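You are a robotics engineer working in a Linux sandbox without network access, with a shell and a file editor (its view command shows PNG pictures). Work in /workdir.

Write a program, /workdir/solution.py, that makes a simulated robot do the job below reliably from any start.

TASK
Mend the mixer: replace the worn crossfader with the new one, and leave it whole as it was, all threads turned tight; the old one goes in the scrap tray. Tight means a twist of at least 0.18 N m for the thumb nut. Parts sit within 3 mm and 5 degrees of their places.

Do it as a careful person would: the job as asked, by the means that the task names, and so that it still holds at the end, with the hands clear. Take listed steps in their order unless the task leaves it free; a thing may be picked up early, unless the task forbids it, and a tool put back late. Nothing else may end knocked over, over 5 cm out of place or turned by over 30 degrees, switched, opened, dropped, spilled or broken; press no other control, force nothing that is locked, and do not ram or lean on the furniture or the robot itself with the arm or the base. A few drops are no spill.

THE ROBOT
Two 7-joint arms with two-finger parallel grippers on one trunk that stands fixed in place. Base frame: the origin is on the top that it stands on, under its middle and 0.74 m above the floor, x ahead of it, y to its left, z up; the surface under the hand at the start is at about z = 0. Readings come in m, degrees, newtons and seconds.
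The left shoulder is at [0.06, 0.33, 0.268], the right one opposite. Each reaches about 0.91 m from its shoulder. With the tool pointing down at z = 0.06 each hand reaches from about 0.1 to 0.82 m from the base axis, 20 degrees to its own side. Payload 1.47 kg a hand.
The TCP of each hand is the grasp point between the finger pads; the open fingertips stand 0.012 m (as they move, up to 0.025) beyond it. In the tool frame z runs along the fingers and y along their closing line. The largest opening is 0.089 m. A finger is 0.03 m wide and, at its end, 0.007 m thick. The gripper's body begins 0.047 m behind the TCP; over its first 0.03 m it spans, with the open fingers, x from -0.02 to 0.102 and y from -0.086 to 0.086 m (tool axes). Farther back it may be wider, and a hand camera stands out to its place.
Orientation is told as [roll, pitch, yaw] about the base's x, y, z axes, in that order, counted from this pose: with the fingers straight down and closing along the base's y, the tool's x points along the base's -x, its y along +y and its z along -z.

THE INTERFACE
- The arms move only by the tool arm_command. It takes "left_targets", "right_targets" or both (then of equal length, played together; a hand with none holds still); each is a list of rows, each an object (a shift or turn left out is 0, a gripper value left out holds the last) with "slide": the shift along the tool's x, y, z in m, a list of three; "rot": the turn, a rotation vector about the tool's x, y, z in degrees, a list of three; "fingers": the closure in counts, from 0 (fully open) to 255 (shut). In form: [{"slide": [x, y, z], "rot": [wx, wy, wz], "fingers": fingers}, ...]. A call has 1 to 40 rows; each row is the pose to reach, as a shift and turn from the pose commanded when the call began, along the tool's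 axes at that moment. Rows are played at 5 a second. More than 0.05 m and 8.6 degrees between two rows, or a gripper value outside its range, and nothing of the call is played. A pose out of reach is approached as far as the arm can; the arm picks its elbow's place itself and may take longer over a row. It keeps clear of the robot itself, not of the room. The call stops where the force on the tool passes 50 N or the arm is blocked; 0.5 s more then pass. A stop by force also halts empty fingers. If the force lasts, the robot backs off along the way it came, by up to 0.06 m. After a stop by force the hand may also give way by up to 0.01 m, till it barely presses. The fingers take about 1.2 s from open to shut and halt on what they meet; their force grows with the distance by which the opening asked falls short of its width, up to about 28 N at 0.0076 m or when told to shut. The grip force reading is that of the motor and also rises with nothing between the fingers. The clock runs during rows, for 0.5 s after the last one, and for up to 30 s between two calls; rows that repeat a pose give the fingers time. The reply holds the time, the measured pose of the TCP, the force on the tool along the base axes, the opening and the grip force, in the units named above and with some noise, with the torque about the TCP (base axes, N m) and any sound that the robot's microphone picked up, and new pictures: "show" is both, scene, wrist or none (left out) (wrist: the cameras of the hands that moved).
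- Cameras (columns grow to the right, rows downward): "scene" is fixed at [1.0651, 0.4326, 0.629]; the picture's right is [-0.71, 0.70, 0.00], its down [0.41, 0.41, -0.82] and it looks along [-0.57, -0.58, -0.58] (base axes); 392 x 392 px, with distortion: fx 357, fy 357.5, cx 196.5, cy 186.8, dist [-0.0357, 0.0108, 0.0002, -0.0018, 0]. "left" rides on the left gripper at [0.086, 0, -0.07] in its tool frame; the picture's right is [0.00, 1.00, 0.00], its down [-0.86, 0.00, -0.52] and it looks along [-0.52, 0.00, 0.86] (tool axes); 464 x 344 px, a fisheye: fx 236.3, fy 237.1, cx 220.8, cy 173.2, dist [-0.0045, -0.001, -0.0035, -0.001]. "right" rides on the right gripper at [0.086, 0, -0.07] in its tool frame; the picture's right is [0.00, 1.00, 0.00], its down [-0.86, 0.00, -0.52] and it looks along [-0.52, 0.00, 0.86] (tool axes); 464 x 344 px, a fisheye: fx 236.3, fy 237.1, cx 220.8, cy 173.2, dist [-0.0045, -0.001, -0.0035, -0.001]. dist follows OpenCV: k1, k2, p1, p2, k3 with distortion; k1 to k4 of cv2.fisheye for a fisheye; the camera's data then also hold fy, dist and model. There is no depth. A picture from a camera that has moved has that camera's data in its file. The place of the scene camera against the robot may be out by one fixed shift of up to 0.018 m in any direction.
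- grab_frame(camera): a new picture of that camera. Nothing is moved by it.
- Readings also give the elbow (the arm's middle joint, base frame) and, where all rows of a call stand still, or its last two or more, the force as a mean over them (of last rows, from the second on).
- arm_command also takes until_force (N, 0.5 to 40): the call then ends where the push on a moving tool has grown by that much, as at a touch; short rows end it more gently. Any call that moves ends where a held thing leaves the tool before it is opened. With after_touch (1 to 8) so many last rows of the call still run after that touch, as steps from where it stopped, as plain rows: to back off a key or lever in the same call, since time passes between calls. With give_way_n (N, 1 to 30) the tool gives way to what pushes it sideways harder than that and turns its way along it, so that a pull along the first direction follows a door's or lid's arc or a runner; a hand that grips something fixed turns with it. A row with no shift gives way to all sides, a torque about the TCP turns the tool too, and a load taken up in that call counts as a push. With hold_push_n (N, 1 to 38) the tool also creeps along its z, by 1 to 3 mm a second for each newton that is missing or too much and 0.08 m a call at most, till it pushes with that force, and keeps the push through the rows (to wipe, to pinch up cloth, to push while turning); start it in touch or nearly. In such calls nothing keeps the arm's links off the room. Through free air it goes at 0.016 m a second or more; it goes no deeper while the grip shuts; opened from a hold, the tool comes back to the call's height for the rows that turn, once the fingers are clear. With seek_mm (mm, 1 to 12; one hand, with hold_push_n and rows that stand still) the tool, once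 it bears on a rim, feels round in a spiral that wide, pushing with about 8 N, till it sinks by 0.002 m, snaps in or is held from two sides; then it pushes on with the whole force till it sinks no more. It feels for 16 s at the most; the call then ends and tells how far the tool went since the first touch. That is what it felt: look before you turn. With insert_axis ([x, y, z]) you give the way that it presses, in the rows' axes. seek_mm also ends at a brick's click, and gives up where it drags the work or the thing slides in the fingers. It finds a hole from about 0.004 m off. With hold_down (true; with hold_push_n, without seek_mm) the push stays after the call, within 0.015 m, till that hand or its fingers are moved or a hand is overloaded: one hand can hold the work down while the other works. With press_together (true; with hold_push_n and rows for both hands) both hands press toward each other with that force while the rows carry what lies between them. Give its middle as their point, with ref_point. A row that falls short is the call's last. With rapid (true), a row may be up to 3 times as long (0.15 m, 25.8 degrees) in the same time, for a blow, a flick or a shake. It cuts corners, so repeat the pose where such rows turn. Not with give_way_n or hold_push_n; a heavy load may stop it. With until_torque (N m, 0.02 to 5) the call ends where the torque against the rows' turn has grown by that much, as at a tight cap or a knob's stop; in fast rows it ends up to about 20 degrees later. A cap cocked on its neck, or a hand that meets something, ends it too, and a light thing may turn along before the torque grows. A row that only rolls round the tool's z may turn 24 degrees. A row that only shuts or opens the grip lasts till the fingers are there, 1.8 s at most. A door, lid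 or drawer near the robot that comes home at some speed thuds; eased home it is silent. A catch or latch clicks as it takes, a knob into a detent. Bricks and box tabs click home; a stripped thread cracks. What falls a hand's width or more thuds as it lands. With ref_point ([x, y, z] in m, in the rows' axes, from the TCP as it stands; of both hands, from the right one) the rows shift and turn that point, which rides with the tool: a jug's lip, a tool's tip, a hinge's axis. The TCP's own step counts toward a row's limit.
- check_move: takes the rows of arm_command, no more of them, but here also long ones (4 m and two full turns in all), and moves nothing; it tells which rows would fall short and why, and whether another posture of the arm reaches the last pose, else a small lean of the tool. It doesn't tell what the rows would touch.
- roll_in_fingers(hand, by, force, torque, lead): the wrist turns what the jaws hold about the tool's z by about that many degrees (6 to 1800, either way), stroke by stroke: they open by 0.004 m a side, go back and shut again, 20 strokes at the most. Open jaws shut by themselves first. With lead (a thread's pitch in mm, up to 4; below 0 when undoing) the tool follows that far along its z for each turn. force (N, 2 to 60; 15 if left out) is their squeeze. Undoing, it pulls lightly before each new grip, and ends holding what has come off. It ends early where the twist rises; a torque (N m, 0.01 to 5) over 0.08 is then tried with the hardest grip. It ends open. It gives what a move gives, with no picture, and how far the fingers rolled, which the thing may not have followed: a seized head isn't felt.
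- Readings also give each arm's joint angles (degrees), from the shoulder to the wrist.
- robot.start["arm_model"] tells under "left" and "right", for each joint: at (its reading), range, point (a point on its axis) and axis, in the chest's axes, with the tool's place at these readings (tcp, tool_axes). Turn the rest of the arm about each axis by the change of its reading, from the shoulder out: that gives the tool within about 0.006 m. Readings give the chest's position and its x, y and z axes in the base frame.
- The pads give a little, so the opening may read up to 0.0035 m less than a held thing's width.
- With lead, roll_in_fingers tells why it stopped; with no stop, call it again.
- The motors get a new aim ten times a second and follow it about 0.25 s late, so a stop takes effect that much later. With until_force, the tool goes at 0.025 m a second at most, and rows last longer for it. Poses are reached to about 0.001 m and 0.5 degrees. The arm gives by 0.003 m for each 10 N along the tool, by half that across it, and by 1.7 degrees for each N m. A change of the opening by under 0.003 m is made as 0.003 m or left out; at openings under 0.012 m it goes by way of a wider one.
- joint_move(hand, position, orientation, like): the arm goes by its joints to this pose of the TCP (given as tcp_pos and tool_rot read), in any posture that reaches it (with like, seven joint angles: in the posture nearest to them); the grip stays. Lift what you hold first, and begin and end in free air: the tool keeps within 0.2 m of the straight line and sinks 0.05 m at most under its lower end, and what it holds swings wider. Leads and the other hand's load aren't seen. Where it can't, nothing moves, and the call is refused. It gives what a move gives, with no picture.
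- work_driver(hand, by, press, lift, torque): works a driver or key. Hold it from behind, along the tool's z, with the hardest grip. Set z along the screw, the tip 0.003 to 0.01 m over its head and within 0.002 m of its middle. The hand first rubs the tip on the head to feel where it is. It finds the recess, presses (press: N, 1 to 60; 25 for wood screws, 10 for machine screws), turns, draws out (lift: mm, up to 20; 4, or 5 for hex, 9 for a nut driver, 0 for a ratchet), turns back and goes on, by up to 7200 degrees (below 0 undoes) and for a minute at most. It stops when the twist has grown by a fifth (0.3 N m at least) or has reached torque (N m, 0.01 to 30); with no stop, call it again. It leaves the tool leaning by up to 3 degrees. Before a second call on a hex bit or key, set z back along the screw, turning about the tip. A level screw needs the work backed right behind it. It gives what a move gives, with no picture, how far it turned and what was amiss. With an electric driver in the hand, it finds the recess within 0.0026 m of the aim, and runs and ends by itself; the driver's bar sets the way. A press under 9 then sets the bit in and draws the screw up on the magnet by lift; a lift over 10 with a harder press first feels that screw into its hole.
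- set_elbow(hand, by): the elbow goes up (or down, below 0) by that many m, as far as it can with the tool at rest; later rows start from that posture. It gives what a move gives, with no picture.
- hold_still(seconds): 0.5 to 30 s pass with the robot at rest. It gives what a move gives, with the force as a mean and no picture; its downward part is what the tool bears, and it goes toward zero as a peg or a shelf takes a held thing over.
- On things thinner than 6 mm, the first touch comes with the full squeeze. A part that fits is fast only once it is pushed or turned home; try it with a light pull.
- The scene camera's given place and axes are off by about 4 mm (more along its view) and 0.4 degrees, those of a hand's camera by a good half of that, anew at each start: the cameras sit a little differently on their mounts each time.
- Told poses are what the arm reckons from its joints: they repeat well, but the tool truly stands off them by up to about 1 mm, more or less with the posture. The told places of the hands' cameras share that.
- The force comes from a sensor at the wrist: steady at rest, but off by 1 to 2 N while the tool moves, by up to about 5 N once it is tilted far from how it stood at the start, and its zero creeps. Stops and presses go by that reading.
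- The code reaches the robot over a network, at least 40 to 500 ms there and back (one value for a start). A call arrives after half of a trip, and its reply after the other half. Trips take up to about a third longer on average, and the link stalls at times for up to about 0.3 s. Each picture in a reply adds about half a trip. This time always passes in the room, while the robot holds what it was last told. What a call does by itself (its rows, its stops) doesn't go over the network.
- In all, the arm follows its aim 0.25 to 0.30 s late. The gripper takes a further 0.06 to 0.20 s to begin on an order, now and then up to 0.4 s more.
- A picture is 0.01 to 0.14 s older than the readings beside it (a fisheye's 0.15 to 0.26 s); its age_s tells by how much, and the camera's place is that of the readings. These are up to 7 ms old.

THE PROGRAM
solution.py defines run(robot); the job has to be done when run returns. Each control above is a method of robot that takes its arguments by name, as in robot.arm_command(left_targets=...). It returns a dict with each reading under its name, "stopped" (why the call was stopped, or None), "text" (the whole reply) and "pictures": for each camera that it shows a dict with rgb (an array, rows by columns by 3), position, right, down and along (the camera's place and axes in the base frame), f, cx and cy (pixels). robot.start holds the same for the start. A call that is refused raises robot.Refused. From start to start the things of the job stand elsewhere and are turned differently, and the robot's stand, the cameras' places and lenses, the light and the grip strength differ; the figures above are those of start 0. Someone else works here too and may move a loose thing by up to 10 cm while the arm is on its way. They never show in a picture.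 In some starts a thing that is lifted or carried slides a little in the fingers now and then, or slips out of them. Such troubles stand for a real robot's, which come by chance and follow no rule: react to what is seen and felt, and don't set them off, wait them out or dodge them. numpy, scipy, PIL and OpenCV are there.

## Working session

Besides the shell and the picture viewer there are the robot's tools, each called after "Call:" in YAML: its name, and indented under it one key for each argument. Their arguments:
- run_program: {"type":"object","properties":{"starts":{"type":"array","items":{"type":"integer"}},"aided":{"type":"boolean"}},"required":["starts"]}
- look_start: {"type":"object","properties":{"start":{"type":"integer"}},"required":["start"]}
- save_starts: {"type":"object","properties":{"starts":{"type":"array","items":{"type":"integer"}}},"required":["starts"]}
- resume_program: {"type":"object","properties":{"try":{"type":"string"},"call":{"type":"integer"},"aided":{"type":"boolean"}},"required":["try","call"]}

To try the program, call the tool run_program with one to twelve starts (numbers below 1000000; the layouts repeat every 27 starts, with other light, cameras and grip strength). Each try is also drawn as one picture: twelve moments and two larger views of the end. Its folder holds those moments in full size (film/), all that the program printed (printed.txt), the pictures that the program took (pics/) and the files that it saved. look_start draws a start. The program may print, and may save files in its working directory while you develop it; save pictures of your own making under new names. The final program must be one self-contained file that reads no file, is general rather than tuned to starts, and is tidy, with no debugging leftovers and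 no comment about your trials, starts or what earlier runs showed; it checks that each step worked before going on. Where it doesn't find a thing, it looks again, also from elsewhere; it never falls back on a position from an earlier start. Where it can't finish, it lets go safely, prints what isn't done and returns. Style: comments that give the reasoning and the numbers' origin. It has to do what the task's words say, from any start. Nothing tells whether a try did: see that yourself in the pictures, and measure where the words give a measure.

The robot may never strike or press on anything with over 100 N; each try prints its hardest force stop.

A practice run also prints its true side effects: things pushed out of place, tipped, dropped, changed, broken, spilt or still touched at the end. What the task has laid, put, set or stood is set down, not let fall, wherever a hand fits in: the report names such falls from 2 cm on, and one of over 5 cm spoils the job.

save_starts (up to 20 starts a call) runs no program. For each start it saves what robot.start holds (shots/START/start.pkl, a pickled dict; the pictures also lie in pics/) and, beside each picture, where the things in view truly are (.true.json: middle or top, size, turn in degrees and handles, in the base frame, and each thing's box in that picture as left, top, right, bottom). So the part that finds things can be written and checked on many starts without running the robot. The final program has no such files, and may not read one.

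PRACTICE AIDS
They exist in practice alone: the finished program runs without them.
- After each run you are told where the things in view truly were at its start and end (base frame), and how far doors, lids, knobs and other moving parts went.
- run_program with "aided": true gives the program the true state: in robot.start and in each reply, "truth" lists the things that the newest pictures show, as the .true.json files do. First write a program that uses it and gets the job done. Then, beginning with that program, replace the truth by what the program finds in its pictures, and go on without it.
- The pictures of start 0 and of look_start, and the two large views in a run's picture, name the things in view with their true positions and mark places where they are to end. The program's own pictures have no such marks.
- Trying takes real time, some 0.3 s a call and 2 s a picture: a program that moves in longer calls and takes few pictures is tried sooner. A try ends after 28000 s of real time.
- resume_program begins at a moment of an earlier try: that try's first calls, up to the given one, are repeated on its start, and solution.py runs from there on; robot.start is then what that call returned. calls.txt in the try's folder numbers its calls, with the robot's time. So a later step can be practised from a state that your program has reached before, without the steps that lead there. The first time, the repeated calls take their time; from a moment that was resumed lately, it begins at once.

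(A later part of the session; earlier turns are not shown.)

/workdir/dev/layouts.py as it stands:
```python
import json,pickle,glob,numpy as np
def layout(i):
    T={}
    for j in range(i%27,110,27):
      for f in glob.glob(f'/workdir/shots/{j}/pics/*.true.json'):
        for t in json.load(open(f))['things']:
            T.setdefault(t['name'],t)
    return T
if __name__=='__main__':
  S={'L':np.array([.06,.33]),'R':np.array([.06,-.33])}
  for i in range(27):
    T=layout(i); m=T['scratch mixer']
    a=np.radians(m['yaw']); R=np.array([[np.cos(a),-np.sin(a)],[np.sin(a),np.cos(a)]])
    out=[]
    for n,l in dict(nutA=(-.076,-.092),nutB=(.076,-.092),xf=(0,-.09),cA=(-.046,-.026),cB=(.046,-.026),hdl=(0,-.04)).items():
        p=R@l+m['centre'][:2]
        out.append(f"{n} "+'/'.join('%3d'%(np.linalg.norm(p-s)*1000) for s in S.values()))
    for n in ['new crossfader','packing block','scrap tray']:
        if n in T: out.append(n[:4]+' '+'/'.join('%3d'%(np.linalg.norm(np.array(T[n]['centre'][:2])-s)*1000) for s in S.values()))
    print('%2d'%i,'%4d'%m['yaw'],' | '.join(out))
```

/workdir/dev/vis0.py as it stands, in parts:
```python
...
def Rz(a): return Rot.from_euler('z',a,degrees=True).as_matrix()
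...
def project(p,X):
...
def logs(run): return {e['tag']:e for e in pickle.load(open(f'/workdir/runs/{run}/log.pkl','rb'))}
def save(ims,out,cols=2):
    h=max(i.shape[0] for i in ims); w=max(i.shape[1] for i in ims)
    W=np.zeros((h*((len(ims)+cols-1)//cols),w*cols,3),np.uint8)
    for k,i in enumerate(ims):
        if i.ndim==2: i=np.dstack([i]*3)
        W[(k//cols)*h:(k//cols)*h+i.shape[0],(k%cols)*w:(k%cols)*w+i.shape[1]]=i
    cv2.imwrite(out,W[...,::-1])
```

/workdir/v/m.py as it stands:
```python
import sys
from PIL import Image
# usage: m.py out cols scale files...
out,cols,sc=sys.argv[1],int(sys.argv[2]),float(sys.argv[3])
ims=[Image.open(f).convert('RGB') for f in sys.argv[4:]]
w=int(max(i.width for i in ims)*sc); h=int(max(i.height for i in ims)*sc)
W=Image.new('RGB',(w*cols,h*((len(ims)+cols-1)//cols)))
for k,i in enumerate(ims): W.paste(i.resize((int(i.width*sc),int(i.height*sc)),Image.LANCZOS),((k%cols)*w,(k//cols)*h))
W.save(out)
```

View /workdir/v/a.png

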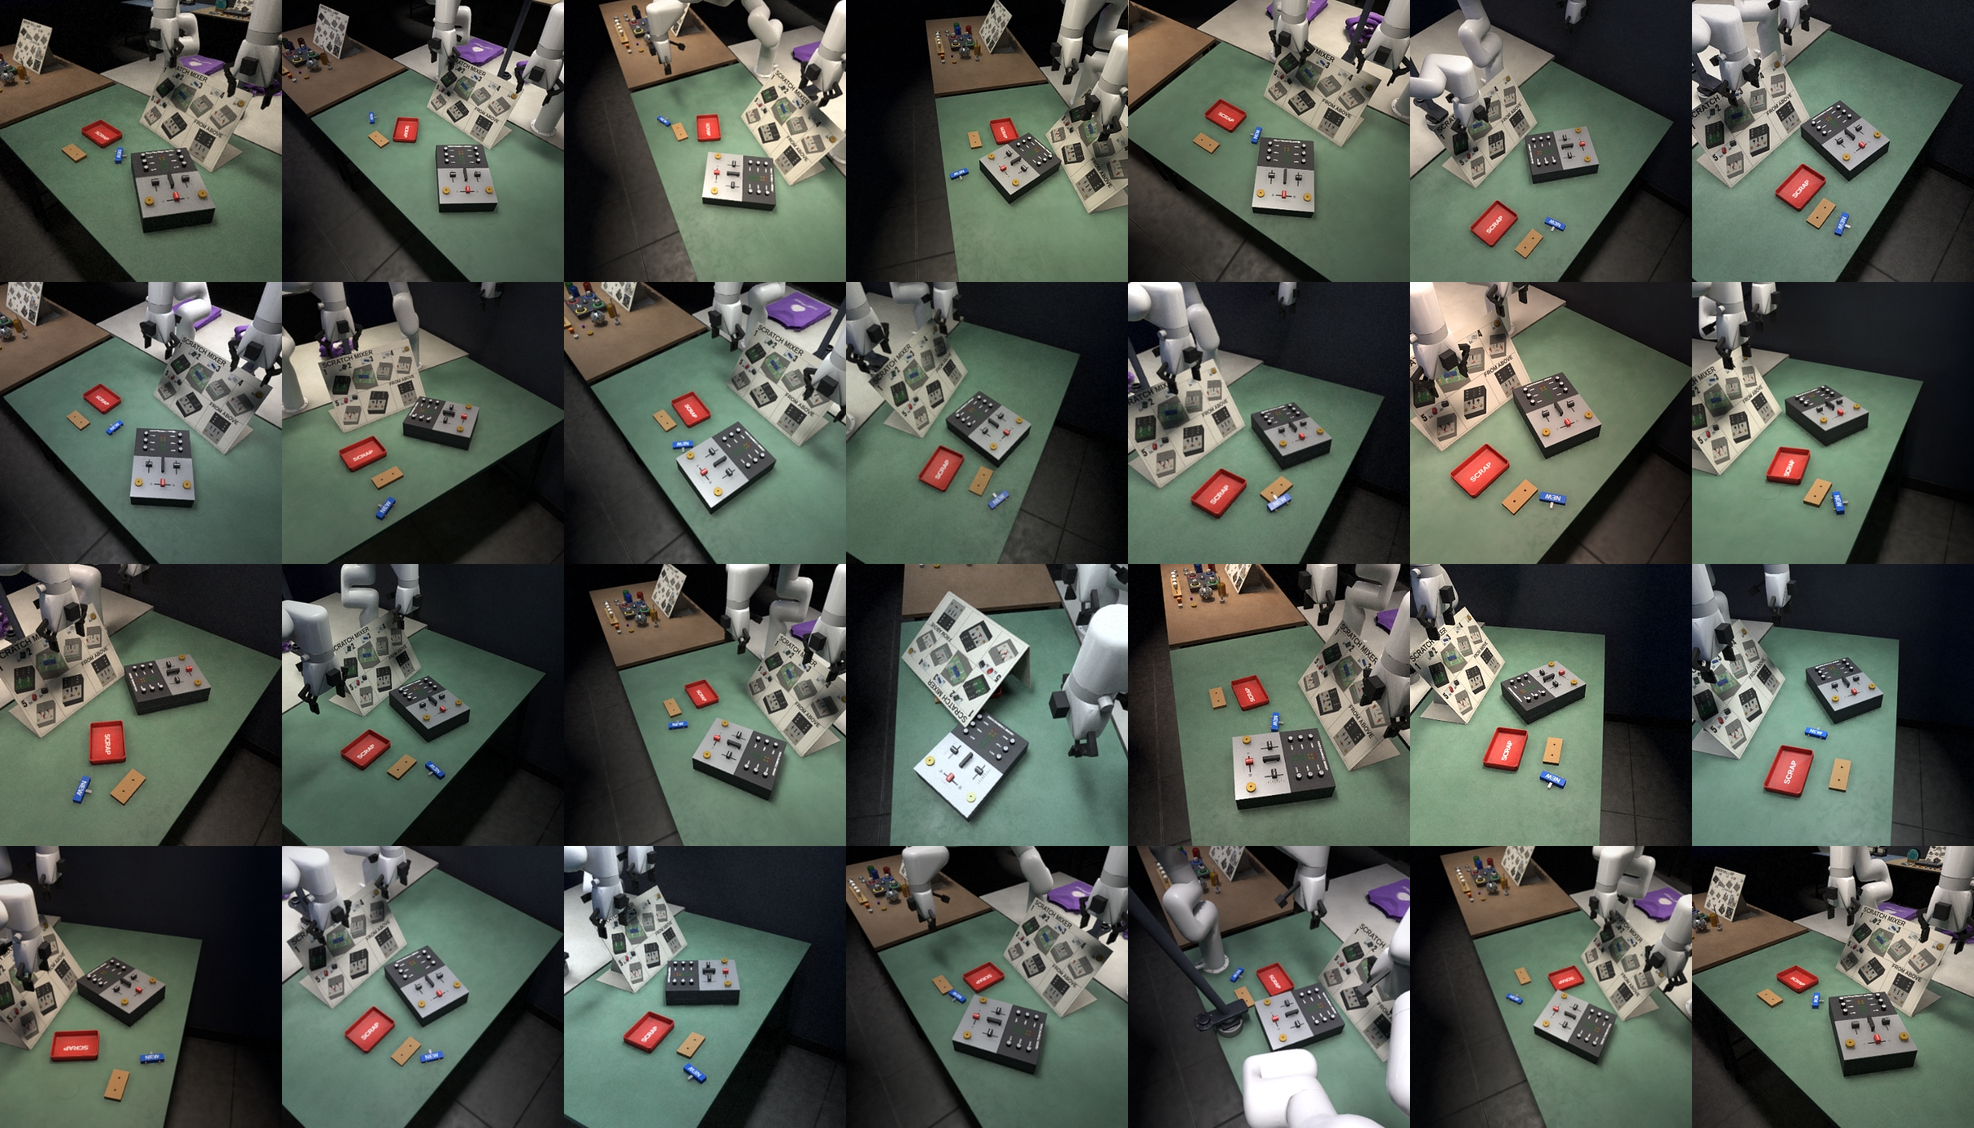

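```bash
cd /workdir; for r in 004 005 006 007 008 009 010; do echo $r $(ls runs/${r}_start0/*.png | xargs -n1 basename | sed 's/.png//' | tr '\n' ' '); done; ls runs/010_start0/pics | head; python3 - <<'E'
import sys; sys.path.insert(0,'dev')
from vis0 import *
for r in ['004','005','006','007','008','009','010']:
    try: L=logs(r+'_start0'); print(r,list(L))
    except Exception as e: print(r,e)
E
```

```text
004 film
005 film grip0 grip1 grip2 held0 held1 held2 nocaps nut over put0 put1 put2 roll0 roll1 roll2
006 film held0 held1 nonuts off0 off1 put0 put1
007 em_hi em_mid em_rear em_side film in_hi in_mid in_rear in_side pgrip pheld pheld_s pput wgrip wgrip_s wheld wput
008 film ho_l0 ho_l1 ho_l2 ho_l3 ho_r0 ho_r1 ho_s0 ho_s1 ins0 ins1 ins2 ins3 ins4 ngrip nheld npre side_a side_b
009 film gw p15 p22 p30 p37 p8 seek up
010 c00 c01 c02 c10 c11 c12 c20 c21 c22 film n00 n01 n02 n0e n0s0 n0s1 n0s4 n10 n11 n12 n1e n1s0 n1s1 n1s4 pl0 pl1 pl2 pl3
371_left.json
371_left.png
386_left.json
386_left.png
388_left.json
388_left.png
390_left.json
390_left.png
393_left.json
393_left.png
004 ['hi', 'mid', 'low', 'low90', 'new10', 'new5', 'block', 'fing0', 'fing60', 'fing120', 'fing160', 'fing190', 'fing220', 'fing255']
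005 ['over', 'grip0', 'held0', 'put0', 'grip1', 'held1', 'put1', 'grip2', 'held2', 'put2', 'nocaps', 'nut', 'roll0', 'roll1', 'roll2']
006 ['off0', 'held0', 'put0', 'off1', 'held1', 'put1', 'nonuts']
007 ['pgrip', 'pheld', 'pheld_s', 'pput', 'in_hi', 'in_mid', 'in_side', 'in_rear', 'wgrip', 'wgrip_s', 'wheld', 'wput', 'em_hi', 'em_mid', 'em_side', 'em_rear']
008 ['npre', 'ngrip', 'nheld', 'ho_l0', 'ho_r0', 'ho_s0', 'ho_l1', 'ho_s1', 'ho_l2', 'ho_l3', 'ho_r1', 'side_a', 'side_b', 'ins0', 'ins1', 'ins2', 'ins3', 'ins4']
009 ['p8', 'p15', 'p22', 'p30', 'p37', 'up', 'seek', 'gw']
010 ['pl0', 'pl1', 'pl2', 'pl3', 'n00', 'n01', 'n02', 'n0s0', 'n0s1', 'n0s4', 'n0e', 'n10', 'n11', 'n12', 'n1s0', 'n1s1', 'n1s4', 'n1e', 'c00', 'c01', 'c02', 'c10', 'c11', 'c12', 'c20', 'c21', 'c22']
```

```bash
cd /workdir/runs; python3 ../v/m.py ../v/a.png 4 1.05 005_start0/over.png 005_start0/held0.png 005_start0/put2.png 005_start0/nocaps.png 006_start0/put1.png 007_start0/pheld.png 007_start0/pput.png 007_start0/in_mid.png 007_start0/wheld.png 007_start0/wput.png 007_start0/em_mid.png 008_start0/npre.png 008_start0/ho_l0.png 008_start0/ins0.png 010_start0/n00.png 010_start0/c10.png
```

```text
(no output)
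```

View /workdir/v/a.png

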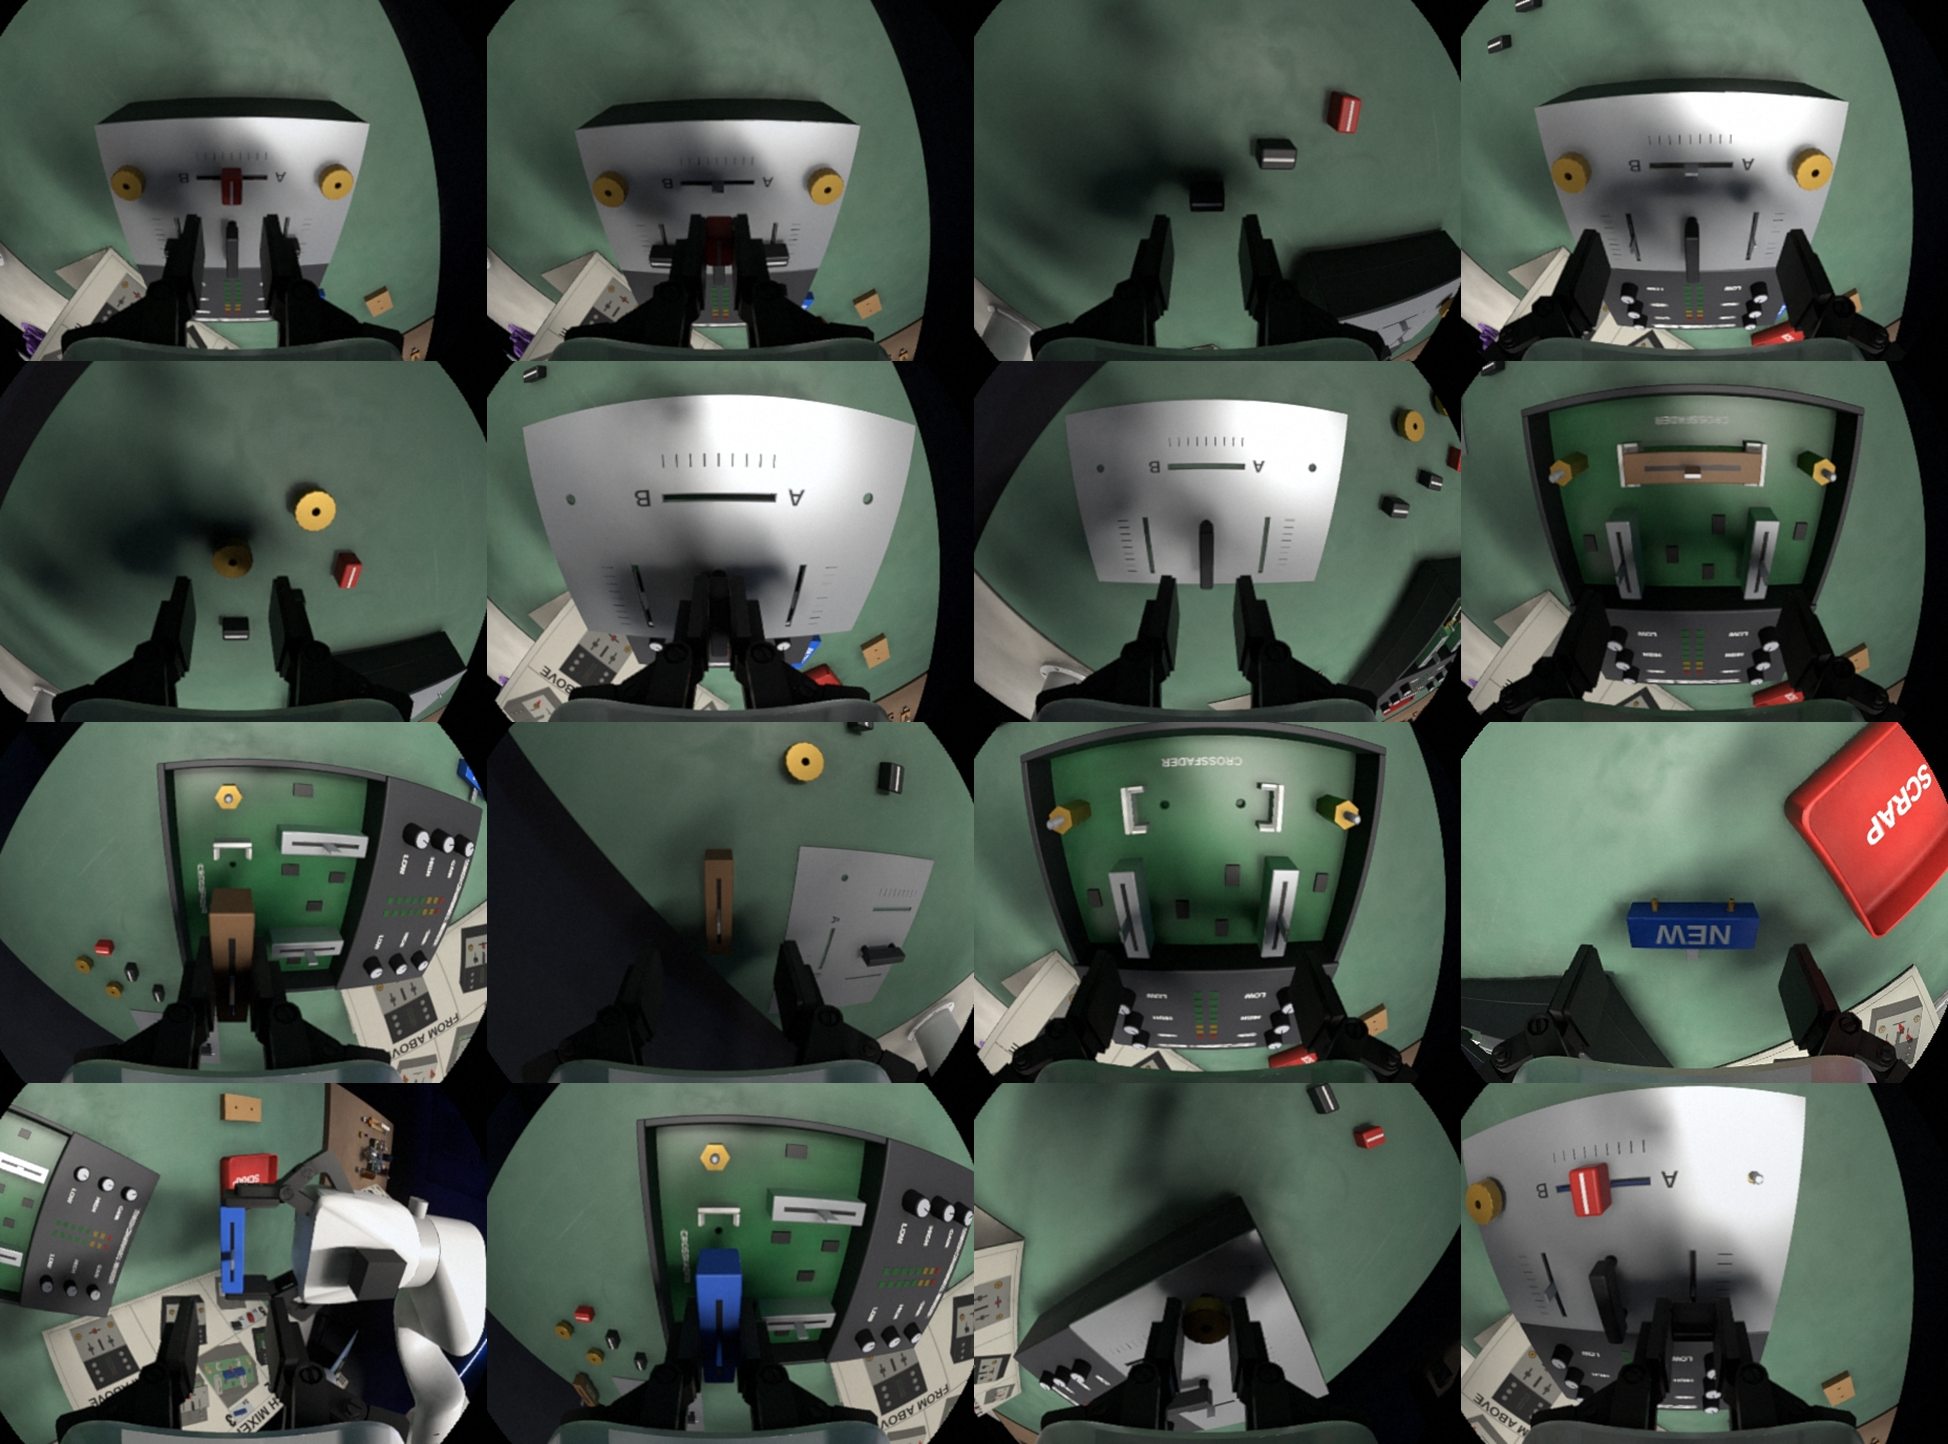

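```bash
cd /workdir; cat > v/col.py <<'E'
import sys; sys.path.insert(0,'dev')
from vis0 import *
from layouts import layout
import glob
def table_col(rgb):
    f=cv2.GaussianBlur(rgb.astype(np.float32),(0,0),1.2)+2
    a=np.log(f[...,0]/f[...,1]); b=np.log(f[...,2]/f[...,1])
    m=(a<-.12)&(b<-.03)&(a>-.7)&(b>-.55)&(f[...,1]>35)
    return np.median(a[m]),np.median(b[m]),np.median(f[...,1][m]),m.mean(),np.std(a[m]),np.std(b[m])
rows={}
for s in sorted(int(d.split('/')[-1]) for d in glob.glob('shots/*')):
    st=pickle.load(open(f'shots/{s}/start.pkl','rb')); T=layout(s); out=[]
    for cam,p in st['pictures'].items():
        a0,b0,g0,fr,sa,sb=table_col(p['rgb']); out.append(f'{cam[0]} {a0:.2f} {b0:.2f} {g0:.0f} f{fr:.2f}')
        if cam!='scene' or s%27==17: continue
        f=cv2.GaussianBlur(p['rgb'].astype(np.float32),(0,0),.5)+2
        def samp(name,t,l):
            uv=project(p,Rz(t['yaw'])@l+[*t['centre'][:2],0]); u,v=np.round(uv).astype(int)
            if 0<=u<f.shape[1] and 0<=v<f.shape[0]:
                c=f[v,u]; rows.setdefault(name,[]).append([np.log(c[0]/c[1])-a0,np.log(c[2]/c[1])-b0,np.log(c[1]/g0)])
        m=T['scratch mixer']
        samp('plate',m,[.035,-.12,.075]); samp('rear',m,[.03,.06,.074]); samp('nut',m,[.076,-.092,.088]); samp('tray',T['scrap tray'],[.05,.03,.01])
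        if 'packing block' in T: samp('block',T['packing block'],[0,0,.014])
        samp('new',T['new crossfader'],[.025,.004,.015])
    if s<12: print(s,' | '.join(out))
for k,v in rows.items(): print(k,*[np.round(np.percentile(v,q,axis=0),2) for q in(10,50,90)])
for i in range(27):
    t=layout(i)['leaflet']; print(i,t['centre'],t['size'],t['yaw'],t['tilt'],end=' ; ' if i%2==0 else '\n')
ims=[]
for s in (1,4,11,17,25,19):
    st=pickle.load(open(f'shots/{s}/start.pkl','rb')); t=layout(s)['leaflet']; p=st['pictures']['scene']
    im=cv2.resize((255*(p['rgb']/255.)**.7).astype(np.uint8),None,fx=1.6,fy=1.6,interpolation=cv2.INTER_CUBIC)
    W=lambda l: tuple((project(p,Rz(t['yaw'])@l+[*t['centre'][:2],0])*1.6+.3).astype(int).tolist())
    for x in(-.21,.21):
        for a,b in(((-.0965,0),(.04,.265)),((-.0965,0),(.0965,0)),((.0965,0),(.04,.265))): cv2.line(im,W([x,*a]),W([x,*b]),(255,0,255),1)
    cv2.line(im,W([-.21,.04,.265]),W([.21,.04,.265]),(255,0,255),1)
    cv2.line(im,*[tuple((project(p,np.array([0,0,z]))*1.6).astype(int).tolist()) for z in(0,.4)],(0,255,255),1)
    ims.append(im)
save(ims,'v/a.png',3)
E
python3 v/col.py
```

```text
0 s -0.20 -0.22 105 f0.35 | r -0.23 -0.16 146 f0.39 | l -0.23 -0.16 103 f0.39
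1 s -0.21 -0.18 115 f0.32 | r -0.22 -0.19 120 f0.42 | l -0.20 -0.18 128 f0.40
2 s -0.17 -0.21 144 f0.30 | r -0.16 -0.17 141 f0.37 | l -0.18 -0.19 129 f0.33
3 s -0.19 -0.23 129 f0.29 | r -0.17 -0.26 105 f0.35 | l -0.18 -0.26 105 f0.32
4 s -0.19 -0.21 110 f0.40 | r -0.16 -0.23 127 f0.34 | l -0.18 -0.20 109 f0.38
5 s -0.19 -0.18 123 f0.34 | r -0.19 -0.17 134 f0.42 | l -0.14 -0.20 111 f0.20
6 s -0.21 -0.14 128 f0.40 | r -0.21 -0.14 141 f0.33 | l -0.26 -0.09 120 f0.44
7 s -0.24 -0.10 107 f0.37 | r -0.24 -0.12 126 f0.47 | l -0.17 -0.15 98 f0.30
8 s -0.21 -0.19 106 f0.32 | r -0.19 -0.19 115 f0.36 | l -0.15 -0.19 114 f0.28
9 s -0.25 -0.15 128 f0.37 | r -0.22 -0.16 136 f0.47 | l -0.19 -0.19 103 f0.43
10 s -0.24 -0.19 108 f0.38 | r -0.21 -0.20 132 f0.42 | l -0.23 -0.19 136 f0.40
11 s -0.22 -0.17 123 f0.32 | r -0.19 -0.18 138 f0.34 | l -0.18 -0.15 130 f0.35
plate [0.2  0.15 0.14] [0.23 0.16 0.33] [0.25 0.17 0.58]
rear [ 0.23  0.15 -0.67] [ 0.24  0.17 -0.46] [ 0.26  0.19 -0.21]
nut [ 0.17 -0.56 -0.05] [ 0.4  -0.41  0.19] [ 0.47 -0.01  0.44]
tray [ 1.02  0.04 -0.72] [ 1.24  0.07 -0.59] [ 1.41  0.11 -0.34]
block [ 0.47 -0.24  0.07] [ 0.49 -0.22  0.15] [ 0.51 -0.19  0.2 ]
new [-0.29  0.22 -0.27] [-0.08  0.46 -0.02] [0.11 0.8  0.53]
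0 [0.294, -0.051, 0.133] [0.42, 0.193, 0.265] 83.0 0 ; 1 [0.274, 0.012, 0.133] [0.42, 0.193, 0.265] 88.0 0
2 [0.284, 0.155, 0.133] [0.42, 0.193, 0.265] 89.0 0 ; 3 [0.262, 0.063, 0.133] [0.42, 0.193, 0.265] 89.0 0
4 [0.288, -0.024, 0.133] [0.42, 0.193, 0.265] 83.0 0 ; 5 [0.276, 0.063, 0.133] [0.42, 0.193, 0.265] 93.0 0
6 [0.306, -0.067, 0.133] [0.42, 0.193, 0.265] 85.0 0 ; 7 [0.293, -0.045, 0.133] [0.42, 0.193, 0.265] 83.0 0
8 [0.294, -0.008, 0.133] [0.42, 0.193, 0.265] 89.0 0 ; 9 [0.273, 0.018, 0.133] [0.42, 0.193, 0.265] 90.0 0
10 [0.3, -0.024, 0.133] [0.42, 0.193, 0.265] 93.0 0 ; 11 [0.295, -0.074, 0.133] [0.42, 0.193, 0.265] 84.0 0
12 [0.304, -0.035, 0.133] [0.42, 0.193, 0.265] 89.0 0 ; 13 [0.28, -0.024, 0.133] [0.42, 0.193, 0.265] 90.0 0
14 [0.272, -0.02, 0.133] [0.42, 0.193, 0.265] 88.0 0 ; 15 [0.297, 0.121, 0.133] [0.42, 0.193, 0.265] 94.0 0
16 [0.261, 0.049, 0.133] [0.42, 0.193, 0.265] 88.0 0 ; 17 [0.63, -0.144, 0.115] [0.42, 0.193, 0.265] -59.0 93
18 [0.275, 0.033, 0.133] [0.42, 0.193, 0.265] 90.0 0 ; 19 [0.284, -0.006, 0.133] [0.42, 0.193, 0.265] 88.0 0
20 [0.283, 0.01, 0.133] [0.42, 0.193, 0.265] 89.0 0 ; 21 [0.306, -0.008, 0.133] [0.42, 0.193, 0.265] 85.0 0
22 [0.281, -0.024, 0.133] [0.42, 0.193, 0.265] 90.0 0 ; 23 [0.266, 0.253, 0.133] [0.42, 0.193, 0.265] 92.0 0
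24 [0.297, 0.014, 0.133] [0.42, 0.193, 0.265] 84.0 0 ; 25 [0.515, -0.169, 0.133] [0.42, 0.193, 0.265] -91.0 0
26 [0.295, 0.025, 0.133] [0.42, 0.193, 0.265] 85.0 0 ; 
```

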